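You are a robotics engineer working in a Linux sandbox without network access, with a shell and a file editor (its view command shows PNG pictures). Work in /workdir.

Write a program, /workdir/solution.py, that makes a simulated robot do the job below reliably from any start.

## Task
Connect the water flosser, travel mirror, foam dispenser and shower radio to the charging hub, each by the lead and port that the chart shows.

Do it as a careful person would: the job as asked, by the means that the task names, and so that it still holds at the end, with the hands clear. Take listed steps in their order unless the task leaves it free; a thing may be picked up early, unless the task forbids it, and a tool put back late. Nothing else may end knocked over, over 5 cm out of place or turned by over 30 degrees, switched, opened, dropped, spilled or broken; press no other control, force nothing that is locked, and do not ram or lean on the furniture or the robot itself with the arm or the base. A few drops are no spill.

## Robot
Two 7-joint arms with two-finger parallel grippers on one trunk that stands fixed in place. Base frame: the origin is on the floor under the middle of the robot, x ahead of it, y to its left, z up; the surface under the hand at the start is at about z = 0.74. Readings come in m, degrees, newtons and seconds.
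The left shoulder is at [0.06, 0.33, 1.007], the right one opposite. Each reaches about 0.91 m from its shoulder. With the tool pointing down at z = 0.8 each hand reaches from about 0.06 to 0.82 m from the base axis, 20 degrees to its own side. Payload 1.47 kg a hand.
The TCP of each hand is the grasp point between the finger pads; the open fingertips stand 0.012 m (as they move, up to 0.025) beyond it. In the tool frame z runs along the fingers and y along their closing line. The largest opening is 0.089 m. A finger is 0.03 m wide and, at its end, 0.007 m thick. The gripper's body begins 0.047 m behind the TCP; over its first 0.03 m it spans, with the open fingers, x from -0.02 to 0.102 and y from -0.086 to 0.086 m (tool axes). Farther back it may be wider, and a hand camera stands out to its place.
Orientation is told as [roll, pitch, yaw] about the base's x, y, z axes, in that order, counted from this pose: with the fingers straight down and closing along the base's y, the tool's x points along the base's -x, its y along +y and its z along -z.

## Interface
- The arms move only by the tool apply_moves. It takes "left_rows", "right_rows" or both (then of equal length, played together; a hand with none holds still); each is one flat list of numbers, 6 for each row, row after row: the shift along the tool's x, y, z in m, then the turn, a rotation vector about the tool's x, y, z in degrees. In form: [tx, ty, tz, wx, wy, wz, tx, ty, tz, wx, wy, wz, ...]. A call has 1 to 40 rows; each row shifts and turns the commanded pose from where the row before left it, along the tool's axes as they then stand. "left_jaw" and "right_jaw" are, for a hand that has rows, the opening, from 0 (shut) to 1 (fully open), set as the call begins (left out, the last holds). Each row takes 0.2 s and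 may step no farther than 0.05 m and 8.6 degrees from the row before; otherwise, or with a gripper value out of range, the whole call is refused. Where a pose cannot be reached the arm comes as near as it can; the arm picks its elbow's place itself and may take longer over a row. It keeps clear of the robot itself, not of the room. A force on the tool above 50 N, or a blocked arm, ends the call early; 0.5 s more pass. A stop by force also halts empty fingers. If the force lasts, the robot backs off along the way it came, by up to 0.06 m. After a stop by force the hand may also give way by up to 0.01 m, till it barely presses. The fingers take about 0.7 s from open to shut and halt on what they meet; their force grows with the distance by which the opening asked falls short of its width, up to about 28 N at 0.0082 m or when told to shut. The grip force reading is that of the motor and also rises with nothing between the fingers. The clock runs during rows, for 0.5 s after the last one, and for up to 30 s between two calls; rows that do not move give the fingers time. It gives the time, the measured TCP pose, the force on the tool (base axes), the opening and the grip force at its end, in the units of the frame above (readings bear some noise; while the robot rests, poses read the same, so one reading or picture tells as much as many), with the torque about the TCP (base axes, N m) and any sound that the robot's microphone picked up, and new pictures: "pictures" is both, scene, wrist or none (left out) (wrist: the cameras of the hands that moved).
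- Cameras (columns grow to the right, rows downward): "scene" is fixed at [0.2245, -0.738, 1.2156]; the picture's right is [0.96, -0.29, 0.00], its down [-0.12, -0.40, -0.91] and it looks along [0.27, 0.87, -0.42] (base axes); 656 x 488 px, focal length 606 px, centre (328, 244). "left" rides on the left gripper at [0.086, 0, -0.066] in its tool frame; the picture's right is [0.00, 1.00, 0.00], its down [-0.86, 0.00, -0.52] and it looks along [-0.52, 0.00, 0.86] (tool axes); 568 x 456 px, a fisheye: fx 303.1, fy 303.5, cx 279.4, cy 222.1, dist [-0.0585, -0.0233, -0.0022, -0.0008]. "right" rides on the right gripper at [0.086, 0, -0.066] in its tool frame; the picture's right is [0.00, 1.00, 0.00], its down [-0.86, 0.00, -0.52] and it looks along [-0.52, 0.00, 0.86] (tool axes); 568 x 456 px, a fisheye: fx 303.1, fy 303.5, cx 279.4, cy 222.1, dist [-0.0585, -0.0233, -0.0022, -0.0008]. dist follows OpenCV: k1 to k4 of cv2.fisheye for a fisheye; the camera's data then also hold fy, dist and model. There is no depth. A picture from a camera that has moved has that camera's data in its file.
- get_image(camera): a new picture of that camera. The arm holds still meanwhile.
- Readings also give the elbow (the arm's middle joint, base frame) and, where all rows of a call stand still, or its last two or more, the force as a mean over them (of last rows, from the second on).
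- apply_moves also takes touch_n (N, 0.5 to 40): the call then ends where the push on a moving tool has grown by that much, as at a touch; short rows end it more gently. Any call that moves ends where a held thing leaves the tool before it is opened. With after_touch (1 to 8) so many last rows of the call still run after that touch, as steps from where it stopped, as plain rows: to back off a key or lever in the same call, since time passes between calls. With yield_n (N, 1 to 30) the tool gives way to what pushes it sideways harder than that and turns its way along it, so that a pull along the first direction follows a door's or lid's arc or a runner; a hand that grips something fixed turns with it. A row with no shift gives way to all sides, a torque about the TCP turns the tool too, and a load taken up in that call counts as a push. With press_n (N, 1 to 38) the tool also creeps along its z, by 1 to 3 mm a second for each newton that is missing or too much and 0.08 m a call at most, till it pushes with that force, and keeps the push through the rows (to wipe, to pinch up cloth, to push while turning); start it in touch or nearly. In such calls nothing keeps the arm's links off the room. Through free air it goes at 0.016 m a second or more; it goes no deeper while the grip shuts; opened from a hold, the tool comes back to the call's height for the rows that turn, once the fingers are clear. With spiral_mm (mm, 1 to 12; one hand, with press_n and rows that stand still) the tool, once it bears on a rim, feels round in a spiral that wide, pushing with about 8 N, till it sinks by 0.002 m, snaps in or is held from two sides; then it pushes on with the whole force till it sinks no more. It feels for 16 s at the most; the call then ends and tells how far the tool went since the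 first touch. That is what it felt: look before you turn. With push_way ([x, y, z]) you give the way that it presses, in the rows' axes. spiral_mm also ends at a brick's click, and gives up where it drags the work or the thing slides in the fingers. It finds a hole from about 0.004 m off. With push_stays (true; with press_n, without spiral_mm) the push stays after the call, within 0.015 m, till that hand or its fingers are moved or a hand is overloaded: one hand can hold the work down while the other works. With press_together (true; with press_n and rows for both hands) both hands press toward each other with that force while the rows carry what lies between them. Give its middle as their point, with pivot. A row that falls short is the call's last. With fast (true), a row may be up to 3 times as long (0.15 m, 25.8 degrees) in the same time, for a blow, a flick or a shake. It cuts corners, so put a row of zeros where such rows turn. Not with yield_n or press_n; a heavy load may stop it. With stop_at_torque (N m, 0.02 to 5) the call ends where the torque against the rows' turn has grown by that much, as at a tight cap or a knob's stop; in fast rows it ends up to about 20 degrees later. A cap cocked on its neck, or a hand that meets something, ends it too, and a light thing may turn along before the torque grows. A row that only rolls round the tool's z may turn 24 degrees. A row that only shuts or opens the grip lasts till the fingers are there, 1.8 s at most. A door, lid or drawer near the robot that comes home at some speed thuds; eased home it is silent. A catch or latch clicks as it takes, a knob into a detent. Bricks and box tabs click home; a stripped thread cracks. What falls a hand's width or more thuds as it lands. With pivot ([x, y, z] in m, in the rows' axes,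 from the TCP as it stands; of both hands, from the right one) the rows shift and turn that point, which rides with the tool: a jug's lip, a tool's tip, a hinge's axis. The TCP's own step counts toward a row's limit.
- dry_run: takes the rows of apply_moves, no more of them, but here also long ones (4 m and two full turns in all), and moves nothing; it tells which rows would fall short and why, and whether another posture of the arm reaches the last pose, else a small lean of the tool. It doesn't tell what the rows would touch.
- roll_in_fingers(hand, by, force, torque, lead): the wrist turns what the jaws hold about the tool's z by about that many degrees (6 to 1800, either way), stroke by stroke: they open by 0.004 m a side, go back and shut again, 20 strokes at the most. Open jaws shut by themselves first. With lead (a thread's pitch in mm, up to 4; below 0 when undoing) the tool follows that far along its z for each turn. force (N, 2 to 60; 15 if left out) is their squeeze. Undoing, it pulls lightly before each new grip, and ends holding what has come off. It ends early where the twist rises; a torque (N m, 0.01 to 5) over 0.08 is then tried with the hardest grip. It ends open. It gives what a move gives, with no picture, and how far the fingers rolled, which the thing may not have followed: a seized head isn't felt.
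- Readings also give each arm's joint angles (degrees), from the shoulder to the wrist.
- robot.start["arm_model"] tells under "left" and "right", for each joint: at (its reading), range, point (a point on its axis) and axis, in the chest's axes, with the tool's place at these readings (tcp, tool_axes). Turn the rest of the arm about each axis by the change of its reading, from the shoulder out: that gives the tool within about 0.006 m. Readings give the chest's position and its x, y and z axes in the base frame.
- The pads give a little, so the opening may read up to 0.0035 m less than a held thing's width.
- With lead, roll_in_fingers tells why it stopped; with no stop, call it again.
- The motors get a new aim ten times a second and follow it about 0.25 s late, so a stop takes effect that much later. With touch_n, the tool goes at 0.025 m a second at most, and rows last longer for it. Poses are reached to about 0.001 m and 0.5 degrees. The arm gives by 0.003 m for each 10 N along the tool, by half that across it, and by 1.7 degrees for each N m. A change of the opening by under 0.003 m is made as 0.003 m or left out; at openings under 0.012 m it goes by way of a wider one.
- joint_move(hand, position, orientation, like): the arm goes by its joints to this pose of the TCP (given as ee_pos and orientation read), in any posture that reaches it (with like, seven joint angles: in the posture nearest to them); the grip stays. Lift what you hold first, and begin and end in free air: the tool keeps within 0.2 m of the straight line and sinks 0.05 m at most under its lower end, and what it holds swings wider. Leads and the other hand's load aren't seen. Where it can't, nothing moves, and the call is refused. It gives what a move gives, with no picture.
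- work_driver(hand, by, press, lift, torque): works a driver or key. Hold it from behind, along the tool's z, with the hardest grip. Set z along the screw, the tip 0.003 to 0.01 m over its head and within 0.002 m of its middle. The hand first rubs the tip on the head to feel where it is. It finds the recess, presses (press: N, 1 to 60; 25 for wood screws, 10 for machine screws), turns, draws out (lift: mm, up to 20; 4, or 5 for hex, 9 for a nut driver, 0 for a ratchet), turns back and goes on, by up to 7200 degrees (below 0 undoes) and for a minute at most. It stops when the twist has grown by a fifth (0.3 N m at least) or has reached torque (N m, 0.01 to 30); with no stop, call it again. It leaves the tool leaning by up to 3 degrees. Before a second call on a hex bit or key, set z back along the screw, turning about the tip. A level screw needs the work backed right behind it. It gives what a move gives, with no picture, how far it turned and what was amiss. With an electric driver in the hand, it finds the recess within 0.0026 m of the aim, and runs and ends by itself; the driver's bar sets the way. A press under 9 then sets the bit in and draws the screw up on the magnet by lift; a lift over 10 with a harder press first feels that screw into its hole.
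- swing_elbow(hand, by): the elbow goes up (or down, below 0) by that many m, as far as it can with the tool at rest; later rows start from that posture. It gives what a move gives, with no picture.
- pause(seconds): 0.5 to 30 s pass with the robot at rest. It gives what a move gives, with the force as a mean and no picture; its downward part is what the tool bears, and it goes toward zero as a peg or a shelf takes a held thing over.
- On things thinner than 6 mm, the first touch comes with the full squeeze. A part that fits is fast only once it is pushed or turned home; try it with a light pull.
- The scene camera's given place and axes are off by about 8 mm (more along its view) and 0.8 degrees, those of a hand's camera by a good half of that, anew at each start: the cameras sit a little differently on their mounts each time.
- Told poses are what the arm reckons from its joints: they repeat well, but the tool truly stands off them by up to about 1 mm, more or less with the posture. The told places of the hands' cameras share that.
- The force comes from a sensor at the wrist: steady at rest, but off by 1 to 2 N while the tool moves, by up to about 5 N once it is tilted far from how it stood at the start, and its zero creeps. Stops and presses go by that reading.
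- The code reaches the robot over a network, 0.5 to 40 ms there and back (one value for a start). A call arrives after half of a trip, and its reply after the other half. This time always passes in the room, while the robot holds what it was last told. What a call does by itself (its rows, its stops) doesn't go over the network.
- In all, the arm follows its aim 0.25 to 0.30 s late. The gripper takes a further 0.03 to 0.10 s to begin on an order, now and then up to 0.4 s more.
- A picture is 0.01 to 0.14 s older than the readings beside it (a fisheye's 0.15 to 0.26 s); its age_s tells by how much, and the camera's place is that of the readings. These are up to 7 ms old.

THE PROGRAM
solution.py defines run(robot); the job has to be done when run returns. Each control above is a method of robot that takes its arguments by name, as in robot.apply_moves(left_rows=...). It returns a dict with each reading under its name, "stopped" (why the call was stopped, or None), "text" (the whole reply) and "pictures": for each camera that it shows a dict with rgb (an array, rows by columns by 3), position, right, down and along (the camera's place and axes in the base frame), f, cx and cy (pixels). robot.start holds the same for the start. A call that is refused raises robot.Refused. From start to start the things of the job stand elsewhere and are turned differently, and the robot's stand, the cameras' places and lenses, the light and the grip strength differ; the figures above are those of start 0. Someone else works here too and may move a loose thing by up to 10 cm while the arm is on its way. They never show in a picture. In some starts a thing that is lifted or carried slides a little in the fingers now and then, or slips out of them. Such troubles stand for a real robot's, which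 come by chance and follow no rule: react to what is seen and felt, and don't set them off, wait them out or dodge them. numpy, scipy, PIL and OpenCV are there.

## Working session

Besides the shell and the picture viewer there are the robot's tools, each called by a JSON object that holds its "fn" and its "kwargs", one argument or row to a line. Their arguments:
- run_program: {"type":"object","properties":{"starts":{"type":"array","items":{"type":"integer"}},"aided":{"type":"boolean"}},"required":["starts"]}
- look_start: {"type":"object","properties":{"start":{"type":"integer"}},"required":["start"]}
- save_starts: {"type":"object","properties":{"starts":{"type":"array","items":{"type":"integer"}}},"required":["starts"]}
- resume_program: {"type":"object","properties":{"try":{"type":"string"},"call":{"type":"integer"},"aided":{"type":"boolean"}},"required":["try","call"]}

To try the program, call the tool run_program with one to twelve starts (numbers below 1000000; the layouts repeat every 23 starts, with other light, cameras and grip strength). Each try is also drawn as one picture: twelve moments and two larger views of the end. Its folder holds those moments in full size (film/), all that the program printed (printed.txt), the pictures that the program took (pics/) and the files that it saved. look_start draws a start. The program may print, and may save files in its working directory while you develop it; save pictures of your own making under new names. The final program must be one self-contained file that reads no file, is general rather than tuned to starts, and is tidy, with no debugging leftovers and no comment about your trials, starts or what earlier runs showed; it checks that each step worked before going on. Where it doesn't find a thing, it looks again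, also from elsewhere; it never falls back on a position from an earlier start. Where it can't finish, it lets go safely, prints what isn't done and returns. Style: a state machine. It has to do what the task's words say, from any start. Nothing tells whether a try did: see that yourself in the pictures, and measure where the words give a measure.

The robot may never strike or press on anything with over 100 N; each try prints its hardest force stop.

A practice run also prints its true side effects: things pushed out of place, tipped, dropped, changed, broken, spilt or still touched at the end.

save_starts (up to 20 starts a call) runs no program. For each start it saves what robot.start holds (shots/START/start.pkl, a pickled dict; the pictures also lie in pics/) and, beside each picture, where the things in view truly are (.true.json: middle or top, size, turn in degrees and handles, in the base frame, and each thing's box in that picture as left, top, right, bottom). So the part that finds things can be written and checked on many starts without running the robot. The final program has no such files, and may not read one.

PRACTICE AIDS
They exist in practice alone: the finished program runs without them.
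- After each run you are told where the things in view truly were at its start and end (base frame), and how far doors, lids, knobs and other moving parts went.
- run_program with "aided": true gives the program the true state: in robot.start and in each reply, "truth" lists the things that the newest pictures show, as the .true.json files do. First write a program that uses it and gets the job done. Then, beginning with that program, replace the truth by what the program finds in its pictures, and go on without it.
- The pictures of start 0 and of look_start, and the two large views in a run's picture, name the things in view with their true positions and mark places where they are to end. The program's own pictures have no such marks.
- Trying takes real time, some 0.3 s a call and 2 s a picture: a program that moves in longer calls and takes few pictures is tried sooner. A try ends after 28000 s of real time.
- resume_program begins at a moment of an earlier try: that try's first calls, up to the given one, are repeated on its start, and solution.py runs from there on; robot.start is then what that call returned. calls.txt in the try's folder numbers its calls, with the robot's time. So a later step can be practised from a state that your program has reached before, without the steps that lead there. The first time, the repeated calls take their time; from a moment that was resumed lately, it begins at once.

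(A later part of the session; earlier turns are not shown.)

```bash
cd /workdir/dev; wc -l p1_base.py p2_see.py p3_job.py harness.py; cat p1_base.py
```

```text
  243 p1_base.py
  329 p2_see.py
  610 p3_job.py
   52 harness.py
 1234 total
"""Connects four devices to a charging hub, each by the lead and port that the chart shows.

The hand cameras are first calibrated on their own fingers. The hub and the devices are then
found, the chart is read, and each of them is pushed back against the rail, which holds it
while a plug goes in. One plug after the other is picked up and pushed home till it clicks.
Lengths are in metres, angles in degrees, forces in newtons.
"""
from dataclasses import dataclass, replace
from enum import Enum, auto
from itertools import permutations, product

import cv2
import numpy as np
from scipy import ndimage
from scipy.optimize import least_squares
from scipy.spatial.transform import Rotation

X, Y, Z = np.eye(3)
SIDE = {"left": 1, "right": -1}
FULL_OPENING = 0.089

TABLE = 0.74
SOCKET_HEIGHT = 0.028
HUB = "charging hub"
PORT_OFFSETS = {1: 0.054, 2: 0.018, 3: -0.018, 4: -0.054}

BODY_LENGTH = 0.028
BODY_WIDTH = {"flat": 0.017, "round": 0.013}
BODY_HEIGHT = {"flat": 0.010, "round": 0.012}
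BEVEL = {"flat": 0.0015, "round": 0.0020}
TIP_LENGTH = {"flat": 0.009, "round": 0.010}

# Colours as log-chroma (red against cyan, green against blue), counted from white.
LEAD_COLOURS = {"red": (0.87, 0.02), "orange": (0.85, 0.65), "green": (-0.37, 0.39), "blue": (-0.72, -0.43)}
DEVICE_COLOURS = {"water flosser": (0.0, 0.0), "travel mirror": (0.17, -0.03),
                  "foam dispenser": (-0.07, 0.09), "shower radio": (0.42, 0.55)}


# ------------------------------------------------------------------ geometry

def attitude(roll=0.0, pitch=0.0, yaw=0.0):
    """The tool's axes for an orientation as the robot tells it."""
    return Rotation.from_euler("xyz", [roll, pitch, yaw], degrees=True).as_matrix() @ np.diag([-1.0, 1.0, -1.0])


def frame(yaw, pitch=0.0):
    """Columns: ahead, left and up of something that heads `yaw` and dips its nose by `pitch`."""
    return Rotation.from_euler("yz", [pitch, yaw], degrees=True).as_matrix()


def ahead(yaw):
    return frame(yaw)[:, 0]


def leftward(yaw):
    return frame(yaw)[:, 1]


def wrapped(angle):
    return (angle + 180.0) % 360.0 - 180.0


def at_height(point, z):
    return np.array([point[0], point[1], z])


def box(*spans):
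    """The corners of a box, from its span along each axis."""
    return np.array(list(product(*spans)), float)


def grid(origin, column_step, row_step, columns, rows):
    return origin + np.arange(columns)[None, :, None] * column_step + np.arange(rows)[:, None, None] * row_step


def peak_offset(before, at, after):
    """Where the parabola through three samples has its top, counted from the middle one."""
    return np.clip(0.5 * (before - after) / np.minimum(before - 2 * at + after, -1e-9), -1, 1)


# ------------------------------------------------------------------ pictures

def chroma(rgb):
    log = np.log(np.asarray(rgb, np.float32) + 4)
    red, green, blue = log[..., 0], log[..., 1], log[..., 2]
    return np.stack([(2 * red - green - blue) / 6 ** 0.5, (green - blue) / 2 ** 0.5], -1)


class View:
    """A picture from a hand's fisheye camera, with the pose and opening of that hand."""

    def __init__(self, picture, tcp, tool, opening, mount=np.zeros(6)):
        self.picture, self.tcp, self.tool, self.opening = picture, tcp, tool, opening
        self.rgb = np.asarray(picture["rgb"], np.float32)
        told = Rotation.from_matrix(np.array([picture["right"], picture["down"], picture["along"]]).T)
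        self.place = np.array(picture["position"]) + told.apply(mount[:3])
        self.axes = (told * Rotation.from_rotvec(mount[3:6])).as_matrix()
        self.focal = np.array([picture["f"], picture.get("fy", picture["f"])])
        self.centre = np.array([picture["cx"], picture["cy"]])
        self.lens = np.r_[np.array(picture["dist"])[::-1], 1.0]

    def remounted(self, mount):
        return View({**self.picture, "rgb": self.rgb}, self.tcp, self.tool, self.opening, mount)

    def project(self, points):
        local = (points - self.place) @ self.axes
        radius = np.hypot(local[..., 0], local[..., 1]) + 1e-12
        angle = np.minimum(np.arctan2(radius, local[..., 2]), 1.3)
        bent = angle * np.polyval(self.lens, angle * angle)
        return local[..., :2] * (bent / radius)[..., None] * self.focal + self.centre

    def sample(self, image, points, outside=0):
        """The image's values at a two-dimensional array of points in the room."""
        pixels = self.project(points).astype(np.float32)
        return cv2.remap(image, pixels[..., 0], pixels[..., 1], cv2.INTER_LINEAR, borderValue=outside)

    def lowered_to(self, point, z):
        """The point at height z that lies on the same line of sight."""
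        return self.place + (point - self.place) * (z - self.place[2]) / (point[2] - self.place[2])

    def outline(self, corners):
        """The mask of what a convex solid covers in the picture."""
        mask = np.zeros(self.rgb.shape[:2], np.uint8)
        hull = cv2.convexHull(np.round(self.project(corners) * 16).astype(np.int32))
        cv2.fillConvexPoly(mask, hull, 1, shift=4)
        return mask > 0

    def clear(self):
        """The mask of pixels inside the lens's circle that the gripper does not cover."""
        rows, columns = np.indices(self.rgb.shape[:2])
        mask = np.hypot(columns - self.centre[0], rows - self.centre[1]) < 0.96 * self.focal[0]
        half, tip = self.opening / 2, fingertip(self.opening)
        parts = [box((-0.016, 0.017), (half - 0.0005, half + 0.008), (tip - 0.040, tip + 0.002)),
                 box((-0.008, 0.008), (half, half + 0.015), (tip - 0.040, tip - 0.006)),
                 box((-0.010, 0.010), (half, half + 0.022), (-0.047, tip - 0.032)),
                 box((-0.012, 0.006), (half, half + 0.058), (-0.047, -0.032)),
                 box((-0.020, 0.020), (0.0, 0.060), (-0.070, -0.045))]
        for part, side in product(parts, (1, -1)):
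            mask &= ~self.outline(self.tcp + part * [1, side, 1] @ self.tool.T)
        return mask


class Scene:
    """A view's colours, balanced on the bare table, and how much each pixel looks like each lead."""

    def __init__(self, view):
        self.view = view
        self.clear = view.clear()
        smooth = cv2.GaussianBlur(view.rgb, (0, 0), 0.7)
        upper = slice(None, int(0.8 * view.centre[1]))
        self.white = np.median(smooth[upper][self.clear[upper]], axis=0)
        self.chroma = chroma(smooth) - chroma(self.white)
        references = np.array([*LEAD_COLOURS.values(), DEVICE_COLOURS["shower radio"]], np.float32)
        lengths = np.linalg.norm(references, axis=1)
        along = self.chroma @ (references / lengths[:, None]).T
        hue = along.argmax(-1)
        pure = (along.max(-1) > 0.92 * np.linalg.norm(self.chroma, axis=-1)) & self.clear
        self.leads = {colour: np.clip((along[..., k] / lengths[k] - 0.25) / 0.4, 0, 1) * (pure & (hue == k))
                      for k, colour in enumerate(LEAD_COLOURS)}

    def others(self, colour):
        """How much each pixel looks like a lead of any other colour."""
        return sum(share for name, share in self.leads.items() if name != colour)


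# ------------------------------------------------------------------ the camera's place on its mount

def fingertip(opening):
    """How far beyond the TCP the fingers' outline ends."""
    return np.interp(opening, [0.036, 0.06, FULL_OPENING], [0.02171, 0.018, 0.00954])


def finger_edges(view):
    """Points on the fingers' outline, and at each the outward normal in the picture."""
    half, tip = view.opening / 2, fingertip(view.opening)
    edges = [([0.01555, 0.003, 0.0], [0.01555, 0.0058, 0.0], Z, 5),
             ([0.01555, 0.00686, -0.002], [0.01555, 0.00686, -0.013], Y, 10),
             ([0.011, 0.0, 0.00116], [-0.011, 0.0, 0.00116], Z, 16),
             ([-0.0149, 0.0, -0.005], [-0.0149, 0.0, -0.033], -X, 20)]
    if view.opening < 0.06:
        edges += [([0.0069, 0.01319, -0.01133], [0.0069, 0.01319, -0.02433], Y, 10),
                  ([0.0069, 0.01219, -0.00833], [0.0069, 0.01119, -0.00833], Z, 2)]
    local = []
    for (start, end, outward, count), side in product(edges, (1, -1)):
        points = np.linspace(start, end, count) + [0.0, half, tip]
        step = 0.01 * np.subtract(end, start)
        local.append(np.stack([points, points + step, points + 1e-4 * outward]) * [1, side, 1])
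    room = view.tcp + np.concatenate(local, axis=1) @ view.tool.T
    pixels, further, outside = view.project(room)
    normals = (further - pixels)[:, ::-1] * [-1, 1]
    normals *= (np.sign(np.sum(normals * (outside - pixels), 1)) / np.linalg.norm(normals, axis=1))[:, None]
    return room[0], normals


def brightness_at(image, pixels, order=1):
    return ndimage.map_coordinates(image, [pixels[..., 1], pixels[..., 0]], order=order)


def rough_mount(views):
    """The shift of the camera at which the fingers' outline best parts dark from bright."""
    prepared = [(view, ndimage.gaussian_filter(view.rgb.mean(2), 1.5), *finger_edges(view)) for view in views]

    def contrast(shift):
        total = 0.0
        for view, grey, points, normals in prepared:
            pixels = view.project(points - view.axes @ shift)
            total += np.mean(brightness_at(grey, pixels + 3 * normals) - brightness_at(grey, pixels - 3 * normals))
        return total

    shift = np.zeros(3)
    for step, count in ((0.003, 4), (0.001, 2)):
        steps = range(-count, count + 1)
        shift = max((shift + step * np.array([i, j, 1.5 * k]) for i, j, k in product(steps, repeat=3)), key=contrast)
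    return np.r_[shift, 0.0, 0.0, 0.0]


def seen_edges(view, reach):
    """The fingers' outline points, where the picture shows them, their normals, and which are distinct."""
    points, normals = finger_edges(view)
    pixels = view.project(points)
    steps = np.arange(-reach, reach + 0.01, 0.25)
    grey = ndimage.gaussian_filter(view.rgb.mean(2), 0.8)
    slope = np.gradient(brightness_at(grey, pixels[:, None] + steps[None, :, None] * normals[:, None], 3), axis=1)
    best, each = np.clip(slope.argmax(1), 1, len(steps) - 2), np.arange(len(points))
    offset = steps[best] + 0.25 * peak_offset(slope[each, best - 1], slope[each, best], slope[each, best + 1])
    return points, pixels + offset[:, None] * normals, normals, slope[each, best] > 0.4 * np.median(slope[each, best])


def calibrate(views):
    """The camera's shift and turn on its mount, and the median miss of the fingers' outline in pixels."""
    spread = np.r_[0.003, 0.003, 0.007, np.radians([0.3, 0.3, 0.3]), 0.3]
    state = np.r_[rough_mount(views), 0.0]
    for reach in (4, 2, 2):
        seen = [seen_edges(view.remounted(state), reach) for view in views]

        def misses(guess):
            return np.concatenate([(np.sum((view.remounted(guess).project(points) - found) * normals, 1)
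                                    + guess[6])[distinct]
                                   for view, (points, found, normals, distinct) in zip(views, seen)])

        state = least_squares(lambda guess: np.r_[misses(guess) / 0.3, guess / spread], state,
                              loss="soft_l1", x_scale=spread).x
    return state[:6], np.median(np.abs(misses(state)))
```

```bash
cd /workdir/dev; cat p2_see.py
```

```text
# ------------------------------------------------------------------ the faces of the hub and the devices

# Strokes in millimetres, to the right of and down from the socket's middle, as one faces it.
DIGITS = {1: [[(-3.8, 10.8), (0.5, 9.0), (0.5, 19.8)], [(-3.8, 19.9), (4.4, 19.9)]],
          2: [[(-3.7, 11), (-2, 9.2), (1.5, 9.2), (3.3, 11.5), (2, 14.5), (-3.7, 19.8), (4, 19.8)]],
          3: [[(-3.8, 10.8), (-1.5, 9.1), (1.5, 9.2), (3, 11.3), (-0.5, 14), (3.3, 16.3), (2.5, 19.2), (-1, 19.8),
               (-4, 18.3)]],
          4: [[(2, 20), (2, 8.8), (-4.5, 17.5), (4.7, 17.5)]]}
FIVE_VOLTS = [[(-3.8, 11.5), (-8, 11.5), (-8.2, 14.7), (-5, 14.3), (-3.7, 16.3), (-5.5, 18.7), (-8.5, 18)],
              [(2, 11.3), (5.3, 18.6), (8.7, 11.3)]]
MARKS_ABOVE, MARKS_BELOW = 9, 22


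@dataclass
class Face:
    """The middle of a socket, or of the hub's row of ports, and the heading into it."""
    middle: np.ndarray
    yaw: float
    score: float = 0.0

    def socket(self, offset):
        return self.middle + offset * leftward(self.yaw)


def drawn_marks(is_hub):
    """What a face's sockets and lettering look like in log-brightness, at one pixel a millimetre."""
    half, fine = (68 if is_hub else 18), 8
    canvas = np.zeros(((MARKS_ABOVE + MARKS_BELOW + 1) * fine, (2 * half + 1) * fine), np.float32)

    def stroke(points, middle, value, width):
        pixels = (np.array(points) + [middle + half + 0.5, MARKS_ABOVE + 0.5]) * fine - 0.5
        cv2.polylines(canvas, [np.round(pixels * 2).astype(np.int32)], False, value, round(width * fine), shift=1)

    if is_hub:
        for port, offset in PORT_OFFSETS.items():
            stroke([(-4.5, 0), (4.5, 0)], -1000 * offset, -0.45, 6.0)
            stroke([(-7, -3.4), (7, -3.4), (7, 3.4), (-7, 3.4), (-7, -3.4)], -1000 * offset, 0.8, 1.0)
            for line in DIGITS[port]:
                stroke(line, -1000 * offset, 1.1, 2.4)
    else:
        stroke([(0, 0), (0, 0)], 0, -1.4, 6.6)
        for line in FIVE_VOLTS:
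            stroke(line, 0, -0.9, 1.7)
    return cv2.resize(canvas, None, fx=1 / fine, fy=1 / fine, interpolation=cv2.INTER_AREA)


class FaceFinder:
    """Looks for the hub's or a device's marks in a scene by correlating them with a drawing."""

    SLACK = 6

    def __init__(self, scene, is_hub):
        self.scene, self.view, self.is_hub = scene, scene.view, is_hub
        self.marks = drawn_marks(is_hub)
        self.grey = np.log(scene.view.rgb.mean(2) + 8)
        leads = ndimage.binary_dilation(sum(scene.leads.values()) > 0.3, iterations=3)
        self.usable = (scene.clear & ~(leads & is_hub)).astype(np.float32)

    def scores(self, middle, yaw, span):
        """The correlation for shifts down (rows) and to the right (columns), in millimetres."""
        sight = middle - self.view.place
        pixel = 1000 * np.linalg.norm(sight) / self.view.focal[0]
        slant = max(sight @ ahead(yaw) / np.linalg.norm(sight), 0.3)
        marks = cv2.GaussianBlur(self.marks, (0, 0), sigmaX=0.8 * pixel, sigmaY=0.8 * pixel / slant)
        rows, columns = marks.shape
        corner = middle + 0.001 * ((columns // 2 + span) * leftward(yaw) + (MARKS_ABOVE + self.SLACK) * Z)
        points = grid(corner, -0.001 * leftward(yaw), -0.001 * Z, columns + 2 * span, rows + 2 * self.SLACK)
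        grey, usable = np.moveaxis(self.view.sample(np.dstack([self.grey, self.usable]), points), -1, 0)
        grey = (grey - grey.mean()) * usable
        level = np.ones_like(marks)

        def total(image, weights):
            return cv2.matchTemplate(np.ascontiguousarray(image), weights, cv2.TM_CCORR)

        count = total(usable, level) + 1e-3
        grey_sum, marks_sum = total(grey, level), total(usable, marks)
        marks_spread = np.maximum(total(usable, marks * marks) - marks_sum ** 2 / count, 1e-6)
        grey_spread = np.maximum(total(grey * grey, level) - grey_sum ** 2 / count, 0) + 0.05 * marks_spread
        shown = marks_spread / np.sum((marks - marks.mean()) ** 2)
        match = (total(grey, marks) - grey_sum * marks_sum / count) / np.sqrt(grey_spread * marks_spread)
        return match * np.clip(shown / (0.22 if self.is_hub else 0.9), 0, 1)

    def face_at(self, middle, yaw, scores, row, column):
        down, right = row - self.SLACK, column - scores.shape[1] // 2
        if 0 < row < scores.shape[0] - 1:
            down += peak_offset(*scores[row - 1:row + 2, column])
        if 0 < column < scores.shape[1] - 1:
            right += peak_offset(*scores[row, column - 1:column + 2])
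        seen = middle - 0.001 * (right * leftward(yaw) + down * Z)
        return Face(self.view.lowered_to(seen, middle[2]), yaw, float(scores[row, column]))

    def near(self, face, span=12, turns=(0.0,)):
        """The best match close to a supposed face."""
        for _ in range(2):
            found = []
            for turn in turns:
                scores = self.scores(face.middle, face.yaw + turn, span)
                found.append(self.face_at(face.middle, face.yaw + turn, scores,
                                          *np.unravel_index(scores.argmax(), scores.shape)))
            face, span, turns = max(found, key=lambda each: each.score), 4, [turn / 4 for turn in turns]
        return face

    def everywhere(self):
        """Matches on the table ahead of the camera, the best first."""
        turns = np.arange(-18.0, 18.1, 3.0) if self.is_hub else (-12.0, 0.0, 12.0)
        found = []
        for reach in np.arange(0.11, 0.43, 0.012):
            middle = at_height(self.view.place + reach * X, TABLE + SOCKET_HEIGHT)
            scores = self.scores(middle, 0.0, int(800 * reach))
            peaks = (scores == ndimage.maximum_filter(scores, (13, 21))) & (scores > 0.3)
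            found += [self.face_at(middle, 0.0, scores, *peak) for peak in np.argwhere(peaks)]
        distinct = []
        for face in sorted(found, key=lambda each: -each.score):
            if all(np.linalg.norm(face.middle - other.middle) > 0.015 for other in distinct):
                distinct.append(face)
        return sorted((self.near(face, turns=turns) for face in distinct[:12]), key=lambda each: -each.score)

    def owner(self, face):
        """The name of the thing whose colour this face has, or None."""
        beside = [face.socket(offset) for offset in (-0.030, -0.024, -0.012, -0.004, 0.004, 0.012, 0.024, 0.030)]
        points = np.array(beside)[None] + np.array([0.006, 0.009])[:, None, None] * Z
        usable = self.view.sample(self.usable, points) > 0.9
        if usable.sum() < 4:
            return None
        dark = np.median(self.view.sample(self.view.rgb, points)[usable].max(-1)) < 0.53 * self.scene.white.max()
        colour = np.median(self.view.sample(self.scene.chroma, points)[usable], axis=0)
        if self.is_hub:
            return HUB if dark else None
        misses = {name: np.linalg.norm(colour - known) / (0.06 + 0.25 * np.linalg.norm(known))
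                  for name, known in DEVICE_COLOURS.items()}
        name = min(misses, key=misses.get)
        return name if misses[name] < 1 else None


def faces_in(scene):
    """The best match for each thing that the scene shows."""
    faces = {}
    for is_hub in (True, False):
        finder = FaceFinder(scene, is_hub)
        for face in finder.everywhere():
            faces.setdefault(finder.owner(face), face)
    faces.pop(None, None)
    return faces


# ------------------------------------------------------------------ the chart

def best_order(evidence):
    """From evidence[row][name]: the greatest sum that gives each row a name of its own."""
    return np.max([sum(row[name] for row, name in zip(evidence, names)) for names in permutations(evidence[0])], axis=0)


def read_chart(view, hub):
    """The chart's lines as (port, lead colour, device), or None where they are not plain to see.

    Its rows run from port 1 down to port 4; each shows a line in its lead's colour that ends in
    a label of its device's colour.
    """
    step, down = 0.0015, frame(0.0, 15.0) @ -Z
    corner = np.array([hub.middle[0] + 0.17, view.place[1] + 0.39, TABLE + 0.20]) - 0.17 * down
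    points = grid(corner, -step * Y, step * down, 520, 220)
    flat = view.sample(view.rgb, points)
    brightness = flat.mean(2)
    colours = chroma(flat) - chroma(np.median(flat[brightness >= np.percentile(brightness, 93)], axis=0))
    colours *= (brightness > 0.3 * brightness.max())[..., None]
    best = None
    for pitch in np.arange(18.0, 29.1, 1.0):
        stripe = cv2.blur(colours, (round(3 * pitch), 3))
        stripe -= 0.5 * (np.roll(stripe, 6, 0) + np.roll(stripe, -6, 0))
        patch = cv2.blur(colours, (round(2.2 * pitch), round(0.5 * pitch)))
        lines, labels = {}, {}
        for name, (a, b) in LEAD_COLOURS.items():
            along, across = stripe @ np.array([a, b], np.float32), stripe @ np.array([-b, a], np.float32)
            lines[name] = np.minimum((along - 1.5 * np.abs(across)) / (a * a + b * b), 0.3) / 0.3
        for name, known in DEVICE_COLOURS.items():
            miss = np.linalg.norm(patch - np.array(known, np.float32), axis=-1) / (0.1 + 0.4 * np.linalg.norm(known))
            labels[name] = np.maximum(1 - miss, -0.5)

        def by_rows(maps, right, lower):
            return [{name: np.roll(each, (-round((row + lower) * pitch), -round(right * pitch)), (0, 1))
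                     for name, each in maps.items()} for row in (-1.5, -0.5, 0.5, 1.5)]

        line_rows = by_rows({name: ndimage.maximum_filter1d(each, 5, 0) for name, each in lines.items()}, -1.8, 0.12)
        label_rows = by_rows(labels, 1.75, 0.0)
        total = best_order(line_rows) + best_order(label_rows)
        spot = np.unravel_index(total.argmax(), total.shape)
        if best is None or total[spot] > best[0]:
            best = total[spot], [[{name: each[spot] for name, each in row.items()} for row in rows]
                                 for rows in (line_rows, label_rows)]
    leads, devices = ([max(row, key=row.get) for row in rows if max(row.values()) > 0.25] for rows in best[1])
    if len(set(leads)) < 4 or len(set(devices)) < 4:
        return None
    return list(zip(PORT_OFFSETS, leads, devices))


# ------------------------------------------------------------------ the plugs

@dataclass
class Plug:
    """The middle of a plug's body, the heading of its tip, and how well a picture bears it out."""
    kind: str
    middle: np.ndarray
    yaw: float
    score: float = 0.0

    def points(self, local):
        return self.middle + np.asarray(local) @ frame(self.yaw).T

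    def shifted(self, forward, left=0.0):
        return replace(self, middle=self.points([forward, left, 0.0]), score=0.0)

    def solids(self):
        """The body and the sleeve round the cable behind it."""
        length, width, height = BODY_LENGTH / 2, BODY_WIDTH[self.kind] / 2, BODY_HEIGHT[self.kind] / 2
        rim = [(np.cos(angle), np.sin(angle)) for angle in np.arange(8) * np.pi / 4]
        body = np.concatenate([box((-1, 1), (-1, 1), (-1, 1)) * ([length, width, height] - BEVEL[self.kind] * (1 - axis))
                               for axis in (X, Y, Z)])
        sleeve = [(x, radius * y, radius * z) for x, radius in ((-length, 0.0033), (-length - 0.016, 0.0021))
                  for y, z in rim]
        return self.points(body), self.points(sleeve)


def lying(kind, place, yaw):
    return Plug(kind, at_height(place, TABLE + BODY_HEIGHT[kind] / 2), yaw)


class PlugFitter:
    """Fits a plug's silhouette to the pixels of one colour round a place."""

    def __init__(self, scene, colour, place):
        self.view = scene.view
        radius = 0.036 * self.view.focal[0] / np.linalg.norm(place - self.view.place)
        rows, columns = np.indices(scene.clear.shape)
        column, row = self.view.project(place)
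        hidden = ndimage.binary_dilation(scene.others(colour) > 0.3, iterations=2) & (scene.leads[colour] < 0.5)
        inside = np.hypot(columns - column, rows - row) < radius
        self.pixels = np.stack([columns[inside], rows[inside]], 1).astype(np.float32)
        self.own, self.known = scene.leads[colour][inside], (scene.clear & ~hidden)[inside]

    def depth_inside(self, plug):
        """How far each pixel lies inside the plug's silhouette; below 0 outside."""
        depths = []
        for solid in plug.solids():
            hull = cv2.convexHull(self.view.project(solid).astype(np.float32))[:, 0]
            normals = (np.roll(hull, -1, 0) - hull)[:, ::-1] * np.float32([-1, 1])
            normals /= np.linalg.norm(normals, axis=1)[:, None] + 1e-9
            depths.append((normals @ self.pixels.T - np.sum(normals * hull, 1)[:, None]).min(0))
        return np.maximum(*depths)

    def misses(self, plug):
        return (np.clip(0.27 + self.depth_inside(plug) / 2.5, 0, 1) - self.own) * self.known

    def cost(self, plug):
        return np.sum(self.misses(plug) ** 2)

    def fit(self, make, count):
        """The best of the plugs that `make` gives for `count` changes in millimetres or degrees."""
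        if not len(self.pixels):
            return make(np.zeros(count))
        start = np.ones(count)
        changes = least_squares(lambda shifted: self.misses(make(shifted - start)), start, diff_step=0.05,
                                max_nfev=15, ftol=1e-3).x - start
        plug = make(changes)
        depth = self.depth_inside(plug)
        band = 0.004 * self.view.focal[0] / np.linalg.norm(plug.middle - self.view.place)
        inner, rim = (depth > 0.5) & self.known, (depth < -1) & (depth > -1 - band) & self.known
        if inner.any() and rim.any():
            shown = min(1.0, inner.sum() / (0.5 * (depth > 0.5).sum()))
            plug.score = float(shown * (self.own[inner].mean() - self.own[rim].mean()))
        return plug

    def along(self, plug):
        """The best fit of a plug that is known but for its place along its own axis."""
        return self.fit(lambda change: plug.shifted(0.001 * change[0]), 1)

    def on_table(self, place, kinds):
        """The plug of one of these kinds, heading any way, that best explains the pixels."""
        fits = []
        for kind in kinds:
            yaw = min(range(-180, 180, 15), key=lambda each: self.cost(lying(kind, place, each)))
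            for heading in (yaw, wrapped(yaw + 180)):
                fits.append(self.fit(lambda change: lying(kind, place + 0.001 * np.r_[change[:2], 0.0],
                                                          heading + 3 * change[2]), 3))
        return min(fits, key=self.cost)


def loose_plugs(scene, colour, kinds, last_x):
    """The plugs of one colour that lie on the table, up to the x given."""
    view, step = scene.view, 0.0015
    corner = np.array([last_x - 0.42, view.place[1] - 0.36, TABLE + 0.005])
    points = grid(corner, step * Y, step * X, 480, 280)
    mass = cv2.GaussianBlur(view.sample(scene.leads[colour], points), (0, 0), 0.005 / step)
    peaks = np.argwhere((mass == ndimage.maximum_filter(mass, 17)) & (mass > 0.47))
    plugs = []
    for peak in sorted(peaks, key=lambda each: -mass[tuple(each)])[:6]:
        place = points[tuple(peak)]
        plug = PlugFitter(scene, colour, place).on_table(place, kinds)
        if plug.score > 0.55 and all(np.linalg.norm(plug.middle - other.middle) > 0.012 for other in plugs):
            plugs.append(plug)
    return plugs


def silhouette(view, plug):
    """The mask of a plug in a picture, with a margin."""
    return ndimage.binary_dilation(np.any([view.outline(solid) for solid in plug.solids()], axis=0), iterations=3)


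class Obstacles:
    """The room that cables and other plugs may fill round one plug, as far as some scenes tell."""

    def __init__(self, scenes, plug):
        self.plug = plug
        self.filled = []
        for scene in scenes:
            leads = (sum(scene.leads.values()) > 0.4) & ~silhouette(scene.view, plug)
            self.filled.append((scene.view, (leads | ~scene.clear).astype(np.float32)))

    def count(self, points):
        """How many of the points, given as a two-dimensional array, no scene shows to be free."""
        return np.sum(np.min([view.sample(filled, points, 1) for view, filled in self.filled], axis=0) > 0.5, axis=-1)

    def in_the_way(self, places, yaw, opening):
        """For each place of the TCP over the table: how much the fingers would meet on their way to the plug."""
        across = np.arange(BODY_WIDTH[self.plug.kind] / 2 + 0.002, opening / 2 + 0.009, 0.002)
        local = box(np.arange(-0.012, 0.023, 0.002), np.r_[across, -across], np.arange(0.002, 0.027, 0.004))
        points = np.array([at_height(place, TABLE) for place in places])[:, None] + local @ frame(yaw).T
        return self.count(points)
```

```bash
cd /workdir/dev; sed -n 1,320p p3_job.py
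```

```text
# ------------------------------------------------------------------ the arms

LEAN = -15.0
FINGERS_AHEAD = 0.020
GRASP_HEIGHT = 0.029
GRASP_OPENING = 0.029
TRAVEL_HEIGHT = TABLE + 0.09


class Setback(Exception):
    """A step did not go as meant."""


def leaning(yaw):
    """The tool's axes for work at the table: pointing down and a little ahead."""
    return attitude(0.0, LEAN, yaw)


class Arm:
    """One arm: its readings, its camera, and moves that are given in the base frame."""

    def __init__(self, robot, name):
        self.robot, self.name, self.side = robot, name, SIDE[name]
        self.reply = robot.start
        self.mount = None
        self.unfolded = self.parked = False

    def reading(self, name):
        return np.array(self.reply[f"{self.name}_{name}"], float)

    @property
    def tcp(self):
        return self.reading("ee_pos")

    @property
    def tool(self):
        return attitude(*self.reading("orientation"))

    @property
    def yaw(self):
        return float(self.reading("orientation")[2])

    @property
    def opening(self):
        return float(self.reading("gripper_width"))

    def rows(self, poses, step, turn):
        """The rows that lead through the poses in straight lines."""
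        tcp, tool, rows = self.tcp, self.tool, []
        for next_tcp, next_tool in poses:
            twist = Rotation.from_matrix(tool.T @ next_tool).as_rotvec(degrees=True)
            count = int(np.ceil(max(np.linalg.norm(next_tcp - tcp) / step, np.linalg.norm(twist) / turn, 1)))
            for index in range(count):
                axes = tool @ Rotation.from_rotvec(twist * index / count, degrees=True).as_matrix()
                rows.append([*axes.T @ (next_tcp - tcp) / count, *twist / count])
            tcp, tool = next_tcp, next_tool
        return rows

    def play(self, rows, opening=None, **options):
        """Runs the rows and tells whether all of them ran."""
        self.parked = False
        if opening is not None:
            options[f"{self.name}_jaw"] = min(opening / FULL_OPENING, 1.0)
        for first in range(0, len(rows), 40):
            options[f"{self.name}_rows"] = np.ravel(rows[first:first + 40]).astype(float).tolist()
            self.reply = self.robot.apply_moves(**options)
            if self.reply["stopped"] or "out of reach" in self.reply["text"]:
                return False
        return True

    def rest(self, opening=None, rows=4):
        self.play([[0.0] * 6] * rows, opening)

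    def move(self, *poses, opening=None, step=0.04, **options):
        if not self.play(self.rows(poses, step, 7.0), opening, **options):
            raise Setback(f"the {self.name} arm was held up on its way")

    def shift(self, by, **options):
        self.move((self.tcp + by, self.tool), **options)

    def settle(self, tcp, tool):
        """Takes up what the last move has left of the way to a pose, and comes to rest there."""
        self.play(self.rows([(tcp, tool)], 0.004, 2.0) + [[0.0] * 6] * 3)

    def feel(self, by, force, step):
        """Moves on till the tool touches something, and tells whether it did."""
        self.play(self.rows([(self.tcp + by, self.tool)], step, 7.0), touch_n=force)
        return bool(self.reply["stopped"])

    def reaches(self, *poses):
        rows = np.ravel(self.rows(poses, 1.0, 180.0)).astype(float).tolist()
        return "every row is in reach" in self.robot.dry_run(**{f"{self.name}_rows": rows})["text"]

    def look(self):
        self.rest()
        picture = self.robot.get_image(camera=self.name)["pictures"][self.name]
        return View(picture, self.tcp, self.tool, self.opening, np.zeros(6) if self.mount is None else self.mount)

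    def take_posture(self, x, y, z, pitch, joints):
        self.reply = self.robot.joint_move(hand=self.name, position=[x, self.side * y, z],
                                           orientation=[0.0, pitch, 0.0], like=joints)

    def park(self):
        """Goes aside, into a posture with the elbow outward from which the table is in easy reach."""
        if self.parked:
            return
        if self.tcp[2] < TABLE + 0.19:
            self.play(self.rows([(at_height(self.tcp, max(self.tcp[2], TRAVEL_HEIGHT)), self.tool),
                                 (np.array([min(self.tcp[0], 0.53), self.tcp[1], TABLE + 0.22]), self.tool)], 0.04, 7.0))
        if self.tcp[2] < TRAVEL_HEIGHT + 0.02:
            raise Setback(f"the {self.name} hand could not be lifted clear")
        if not self.unfolded:
            self.take_posture(0.56, 0.20, 1.05, 0.0, [-51, 25, 80, 93, -25, 83, -148])
        self.take_posture(0.46, 0.42, 1.0, LEAN, [-120, 53, 122, 135, -49, 70, -155])
        self.unfolded = self.parked = True

    def calibrate(self):
        """Finds the camera's place on its mount from pictures of the fingers against the room."""
        results = []
        for y, pitch in ((0.42, -55.0), (0.48, -65.0), (0.30, -30.0)):
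            self.move((np.array([0.44, self.side * y, 1.08]), attitude(pitch=pitch)), opening=FULL_OPENING)
            wide = self.look()
            self.rest(0.4 * FULL_OPENING)
            results.append(calibrate([wide, self.look()]))
            if results[-1][1] < 0.3:
                break
        self.mount = min(results, key=lambda result: result[1])[0]

    def press(self, yaw, zero, force):
        """Pushes a held plug ahead in small steps, till it clicks or the push has reached `force`.

        Each step also turns the tool back by what the wrist has given, and yields sideways.
        """
        for _ in range(18):
            load = self.press_step(yaw, zero, 0.003)
            if "snap" in self.reply["text"]:
                return True
            if load > force or self.reply["stopped"]:
                break
        return False

    def press_step(self, yaw, zero, forward):
        """Moves ahead by one step and gives the push that results."""
        load = frame(yaw).T @ (self.reading("wrist_force") - zero)
        step = [forward, *np.clip(0.00018 * load[1:], -0.0008, 0.0008)]
        self.play(self.rows([(self.tcp + frame(yaw) @ step, leaning(yaw))], 0.02, 7.0) + [[0.0] * 6] * 3)
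        return -ahead(yaw) @ (self.reading("wrist_force") - zero)

    def ease_off(self, yaw, zero):
        load = -ahead(yaw) @ (self.reading("wrist_force") - zero)
        for _ in range(8):
            if load < 3.0:
                break
            load = self.press_step(yaw, zero, -min(0.0004 * load, 0.008))


# ------------------------------------------------------------------ the job

GOOD_HOLDS = (0.011, 0.014)
DRAGGING_HOLDS = (0.020, 0.028, 0.038, 0.050, 0.002)
FACE_SCORE = 0.62
MOST_TRIES = 7
MOST_SETBACKS = 30


class State(Enum):
    PLAN = auto()
    PREPARE = auto()
    SURVEY = auto()
    READ_CHART = auto()
    SEAT = auto()
    TAKE_STOCK = auto()
    AIM = auto()
    GRASP = auto()
    CARRY = auto()
    INSERT = auto()
    LAY_DOWN = auto()
    PUSH_HOME = auto()
    FINISH = auto()
    END = auto()


@dataclass
class Connection:
    """One end of a lead and the socket that it belongs in."""
    colour: str
    kind: str
    owner: str
    offset: float
    label: str
    tries: int = 0
    entered: bool = False
    home: bool = False
    seen_home: Plug = None


class Job:
    def __init__(self, robot):
        self.robot = robot
        self.arms = [Arm(robot, name) for name in SIDE]
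        self.faces, self.seated, self.connections = {}, set(), []
        self.surveys = self.setbacks = 0
        self.scenes = []
        self.arm = self.connection = self.plug = None
        self.grasp_yaw = self.grasp_z = 0.0
        self.holding = self.relay = False

    def run(self):
        state = State.PLAN
        while state is not State.END:
            try:
                state = getattr(self, state.name.lower())()
            except (Setback, self.robot.Refused) as setback:
                print(f"Setback: {setback}")
                state = self.recover(state)

    def recover(self, state):
        self.setbacks += 1
        if state is State.FINISH:
            return State.END
        if self.holding:
            return State.LAY_DOWN
        return State.PLAN if self.setbacks < MOST_SETBACKS else State.FINISH

    # ---- helpers

    def lane(self):
        """The x up to which a hand can pass along the row of things."""
        return min((face.middle[0] for face in self.faces.values()), default=0.62) - 0.05

    def take(self, arm):
        """Sets both arms aside, so that this one starts its work from a good posture."""
        for each in self.arms:
            each.park()
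        self.arm = arm
        return arm

    def arm_for(self, point):
        return max(self.arms, key=lambda arm: arm.side * point[1])

    def travel(self, arm, tcp, tool, opening):
        """Takes the empty hand to a pose, over the leads and in front of the things."""
        start = at_height(arm.tcp, max(arm.tcp[2], TRAVEL_HEIGHT))
        poses = [(start, arm.tool)] if start[2] > arm.tcp[2] + 0.002 else []
        if poses:
            arm.move(*poses)
        lane = [np.array([min(point[0], self.lane()), point[1], max(point[2], TRAVEL_HEIGHT)]) for point in (start, tcp)]
        arm.move((lane[0], arm.tool), (lane[1], tool), (tcp, tool), opening=opening)

    def viewpoint(self, face, offset=0.0):
        return face.socket(offset) - 0.05 * X + 0.075 * Z, leaning(0.0)

    def measure(self, arm, name, offset=0.0):
        """Looks at a face from close by; where it is not there, it is forgotten."""
        face = self.faces[name]
        bare = not any(each.entered for each in self.connections if each.owner == name)
        turns = np.arange(-6.0, 6.1, 2.0) if name == HUB and bare else (0.0,)
        for change in (0 * X, 0.025 * (Y + Z) - 0.02 * X, 0.025 * (Z - Y) - 0.02 * X):
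            tcp, tool = self.viewpoint(face, offset)
            self.travel(arm, tcp + change, tool, 0.053)
            finder = FaceFinder(Scene(arm.look()), name == HUB)
            seen = finder.near(face, 45, turns)
            as_expected = np.all(np.abs(seen.middle - face.middle) < [0.009, 0.005, 1.0])
            if seen.score > (0.45 if as_expected else FACE_SCORE) and finder.owner(seen) == name:
                return seen, finder.view
        del self.faces[name]
        self.seated.discard(name)
        self.surveys = 0
        raise Setback(f"the {name} is not where it was")

    def measure_seated(self, arm, name, offset=0.0):
        """Measures a face whose x is known by touch; one that has left the rail is to be seated anew."""
        seen, view = self.measure(arm, name, offset)
        face = self.faces[name]
        spot = seen.socket(offset)
        if abs(spot[0] - face.socket(offset)[0]) > 0.009 or (name == HUB and abs(seen.yaw - face.yaw) > 3.0):
            self.faces[name] = seen
            self.seated.discard(name)
            raise Setback(f"the {name} does not stand against the rail")
        spot = view.place + (spot - view.place) * (face.socket(offset)[0] - view.place[0]) / (spot[0] - view.place[0])
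        face.middle[1] += spot[1] - face.socket(offset)[1]

    def plugged(self, connection):
        """The plug as it stands when it is home."""
        face = self.faces[connection.owner]
        return Plug(connection.kind, face.socket(connection.offset), face.yaw).shifted(-BODY_LENGTH / 2 - 0.001)

    def let_go(self):
        self.holding = False
        self.arm.rest(BODY_WIDTH[self.connection.kind] + 0.009, rows=2)
        self.arm.shift(0.03 * Z, step=0.015)

    # ---- states

    def plan(self):
        if any(arm.mount is None for arm in self.arms):
            return State.PREPARE
        if len(self.faces) <= len(DEVICE_COLOURS) and self.surveys < 3:
            return State.SURVEY
        if HUB not in self.faces:
            return State.FINISH
        if not self.connections:
            return State.READ_CHART
        return State.SEAT if set(self.faces) - self.seated else State.TAKE_STOCK

    def prepare(self):
        for arm in sorted(self.arms, key=lambda each: abs(each.tcp[1]), reverse=self.setbacks % 2 == 0):
            arm.park()
        for arm in self.arms:
            if arm.mount is None:
                arm.calibrate()
        return State.PLAN

    def survey(self):
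        """Looks along the row for the things that are missing, from other places each time."""
        places = ((0.28, 0.05), (0.40, 0.16), (0.34, 0.22, 0.10))[self.surveys]
        distance = (0.10, 0.07, 0.16)[self.surveys]
        self.surveys += 1
```

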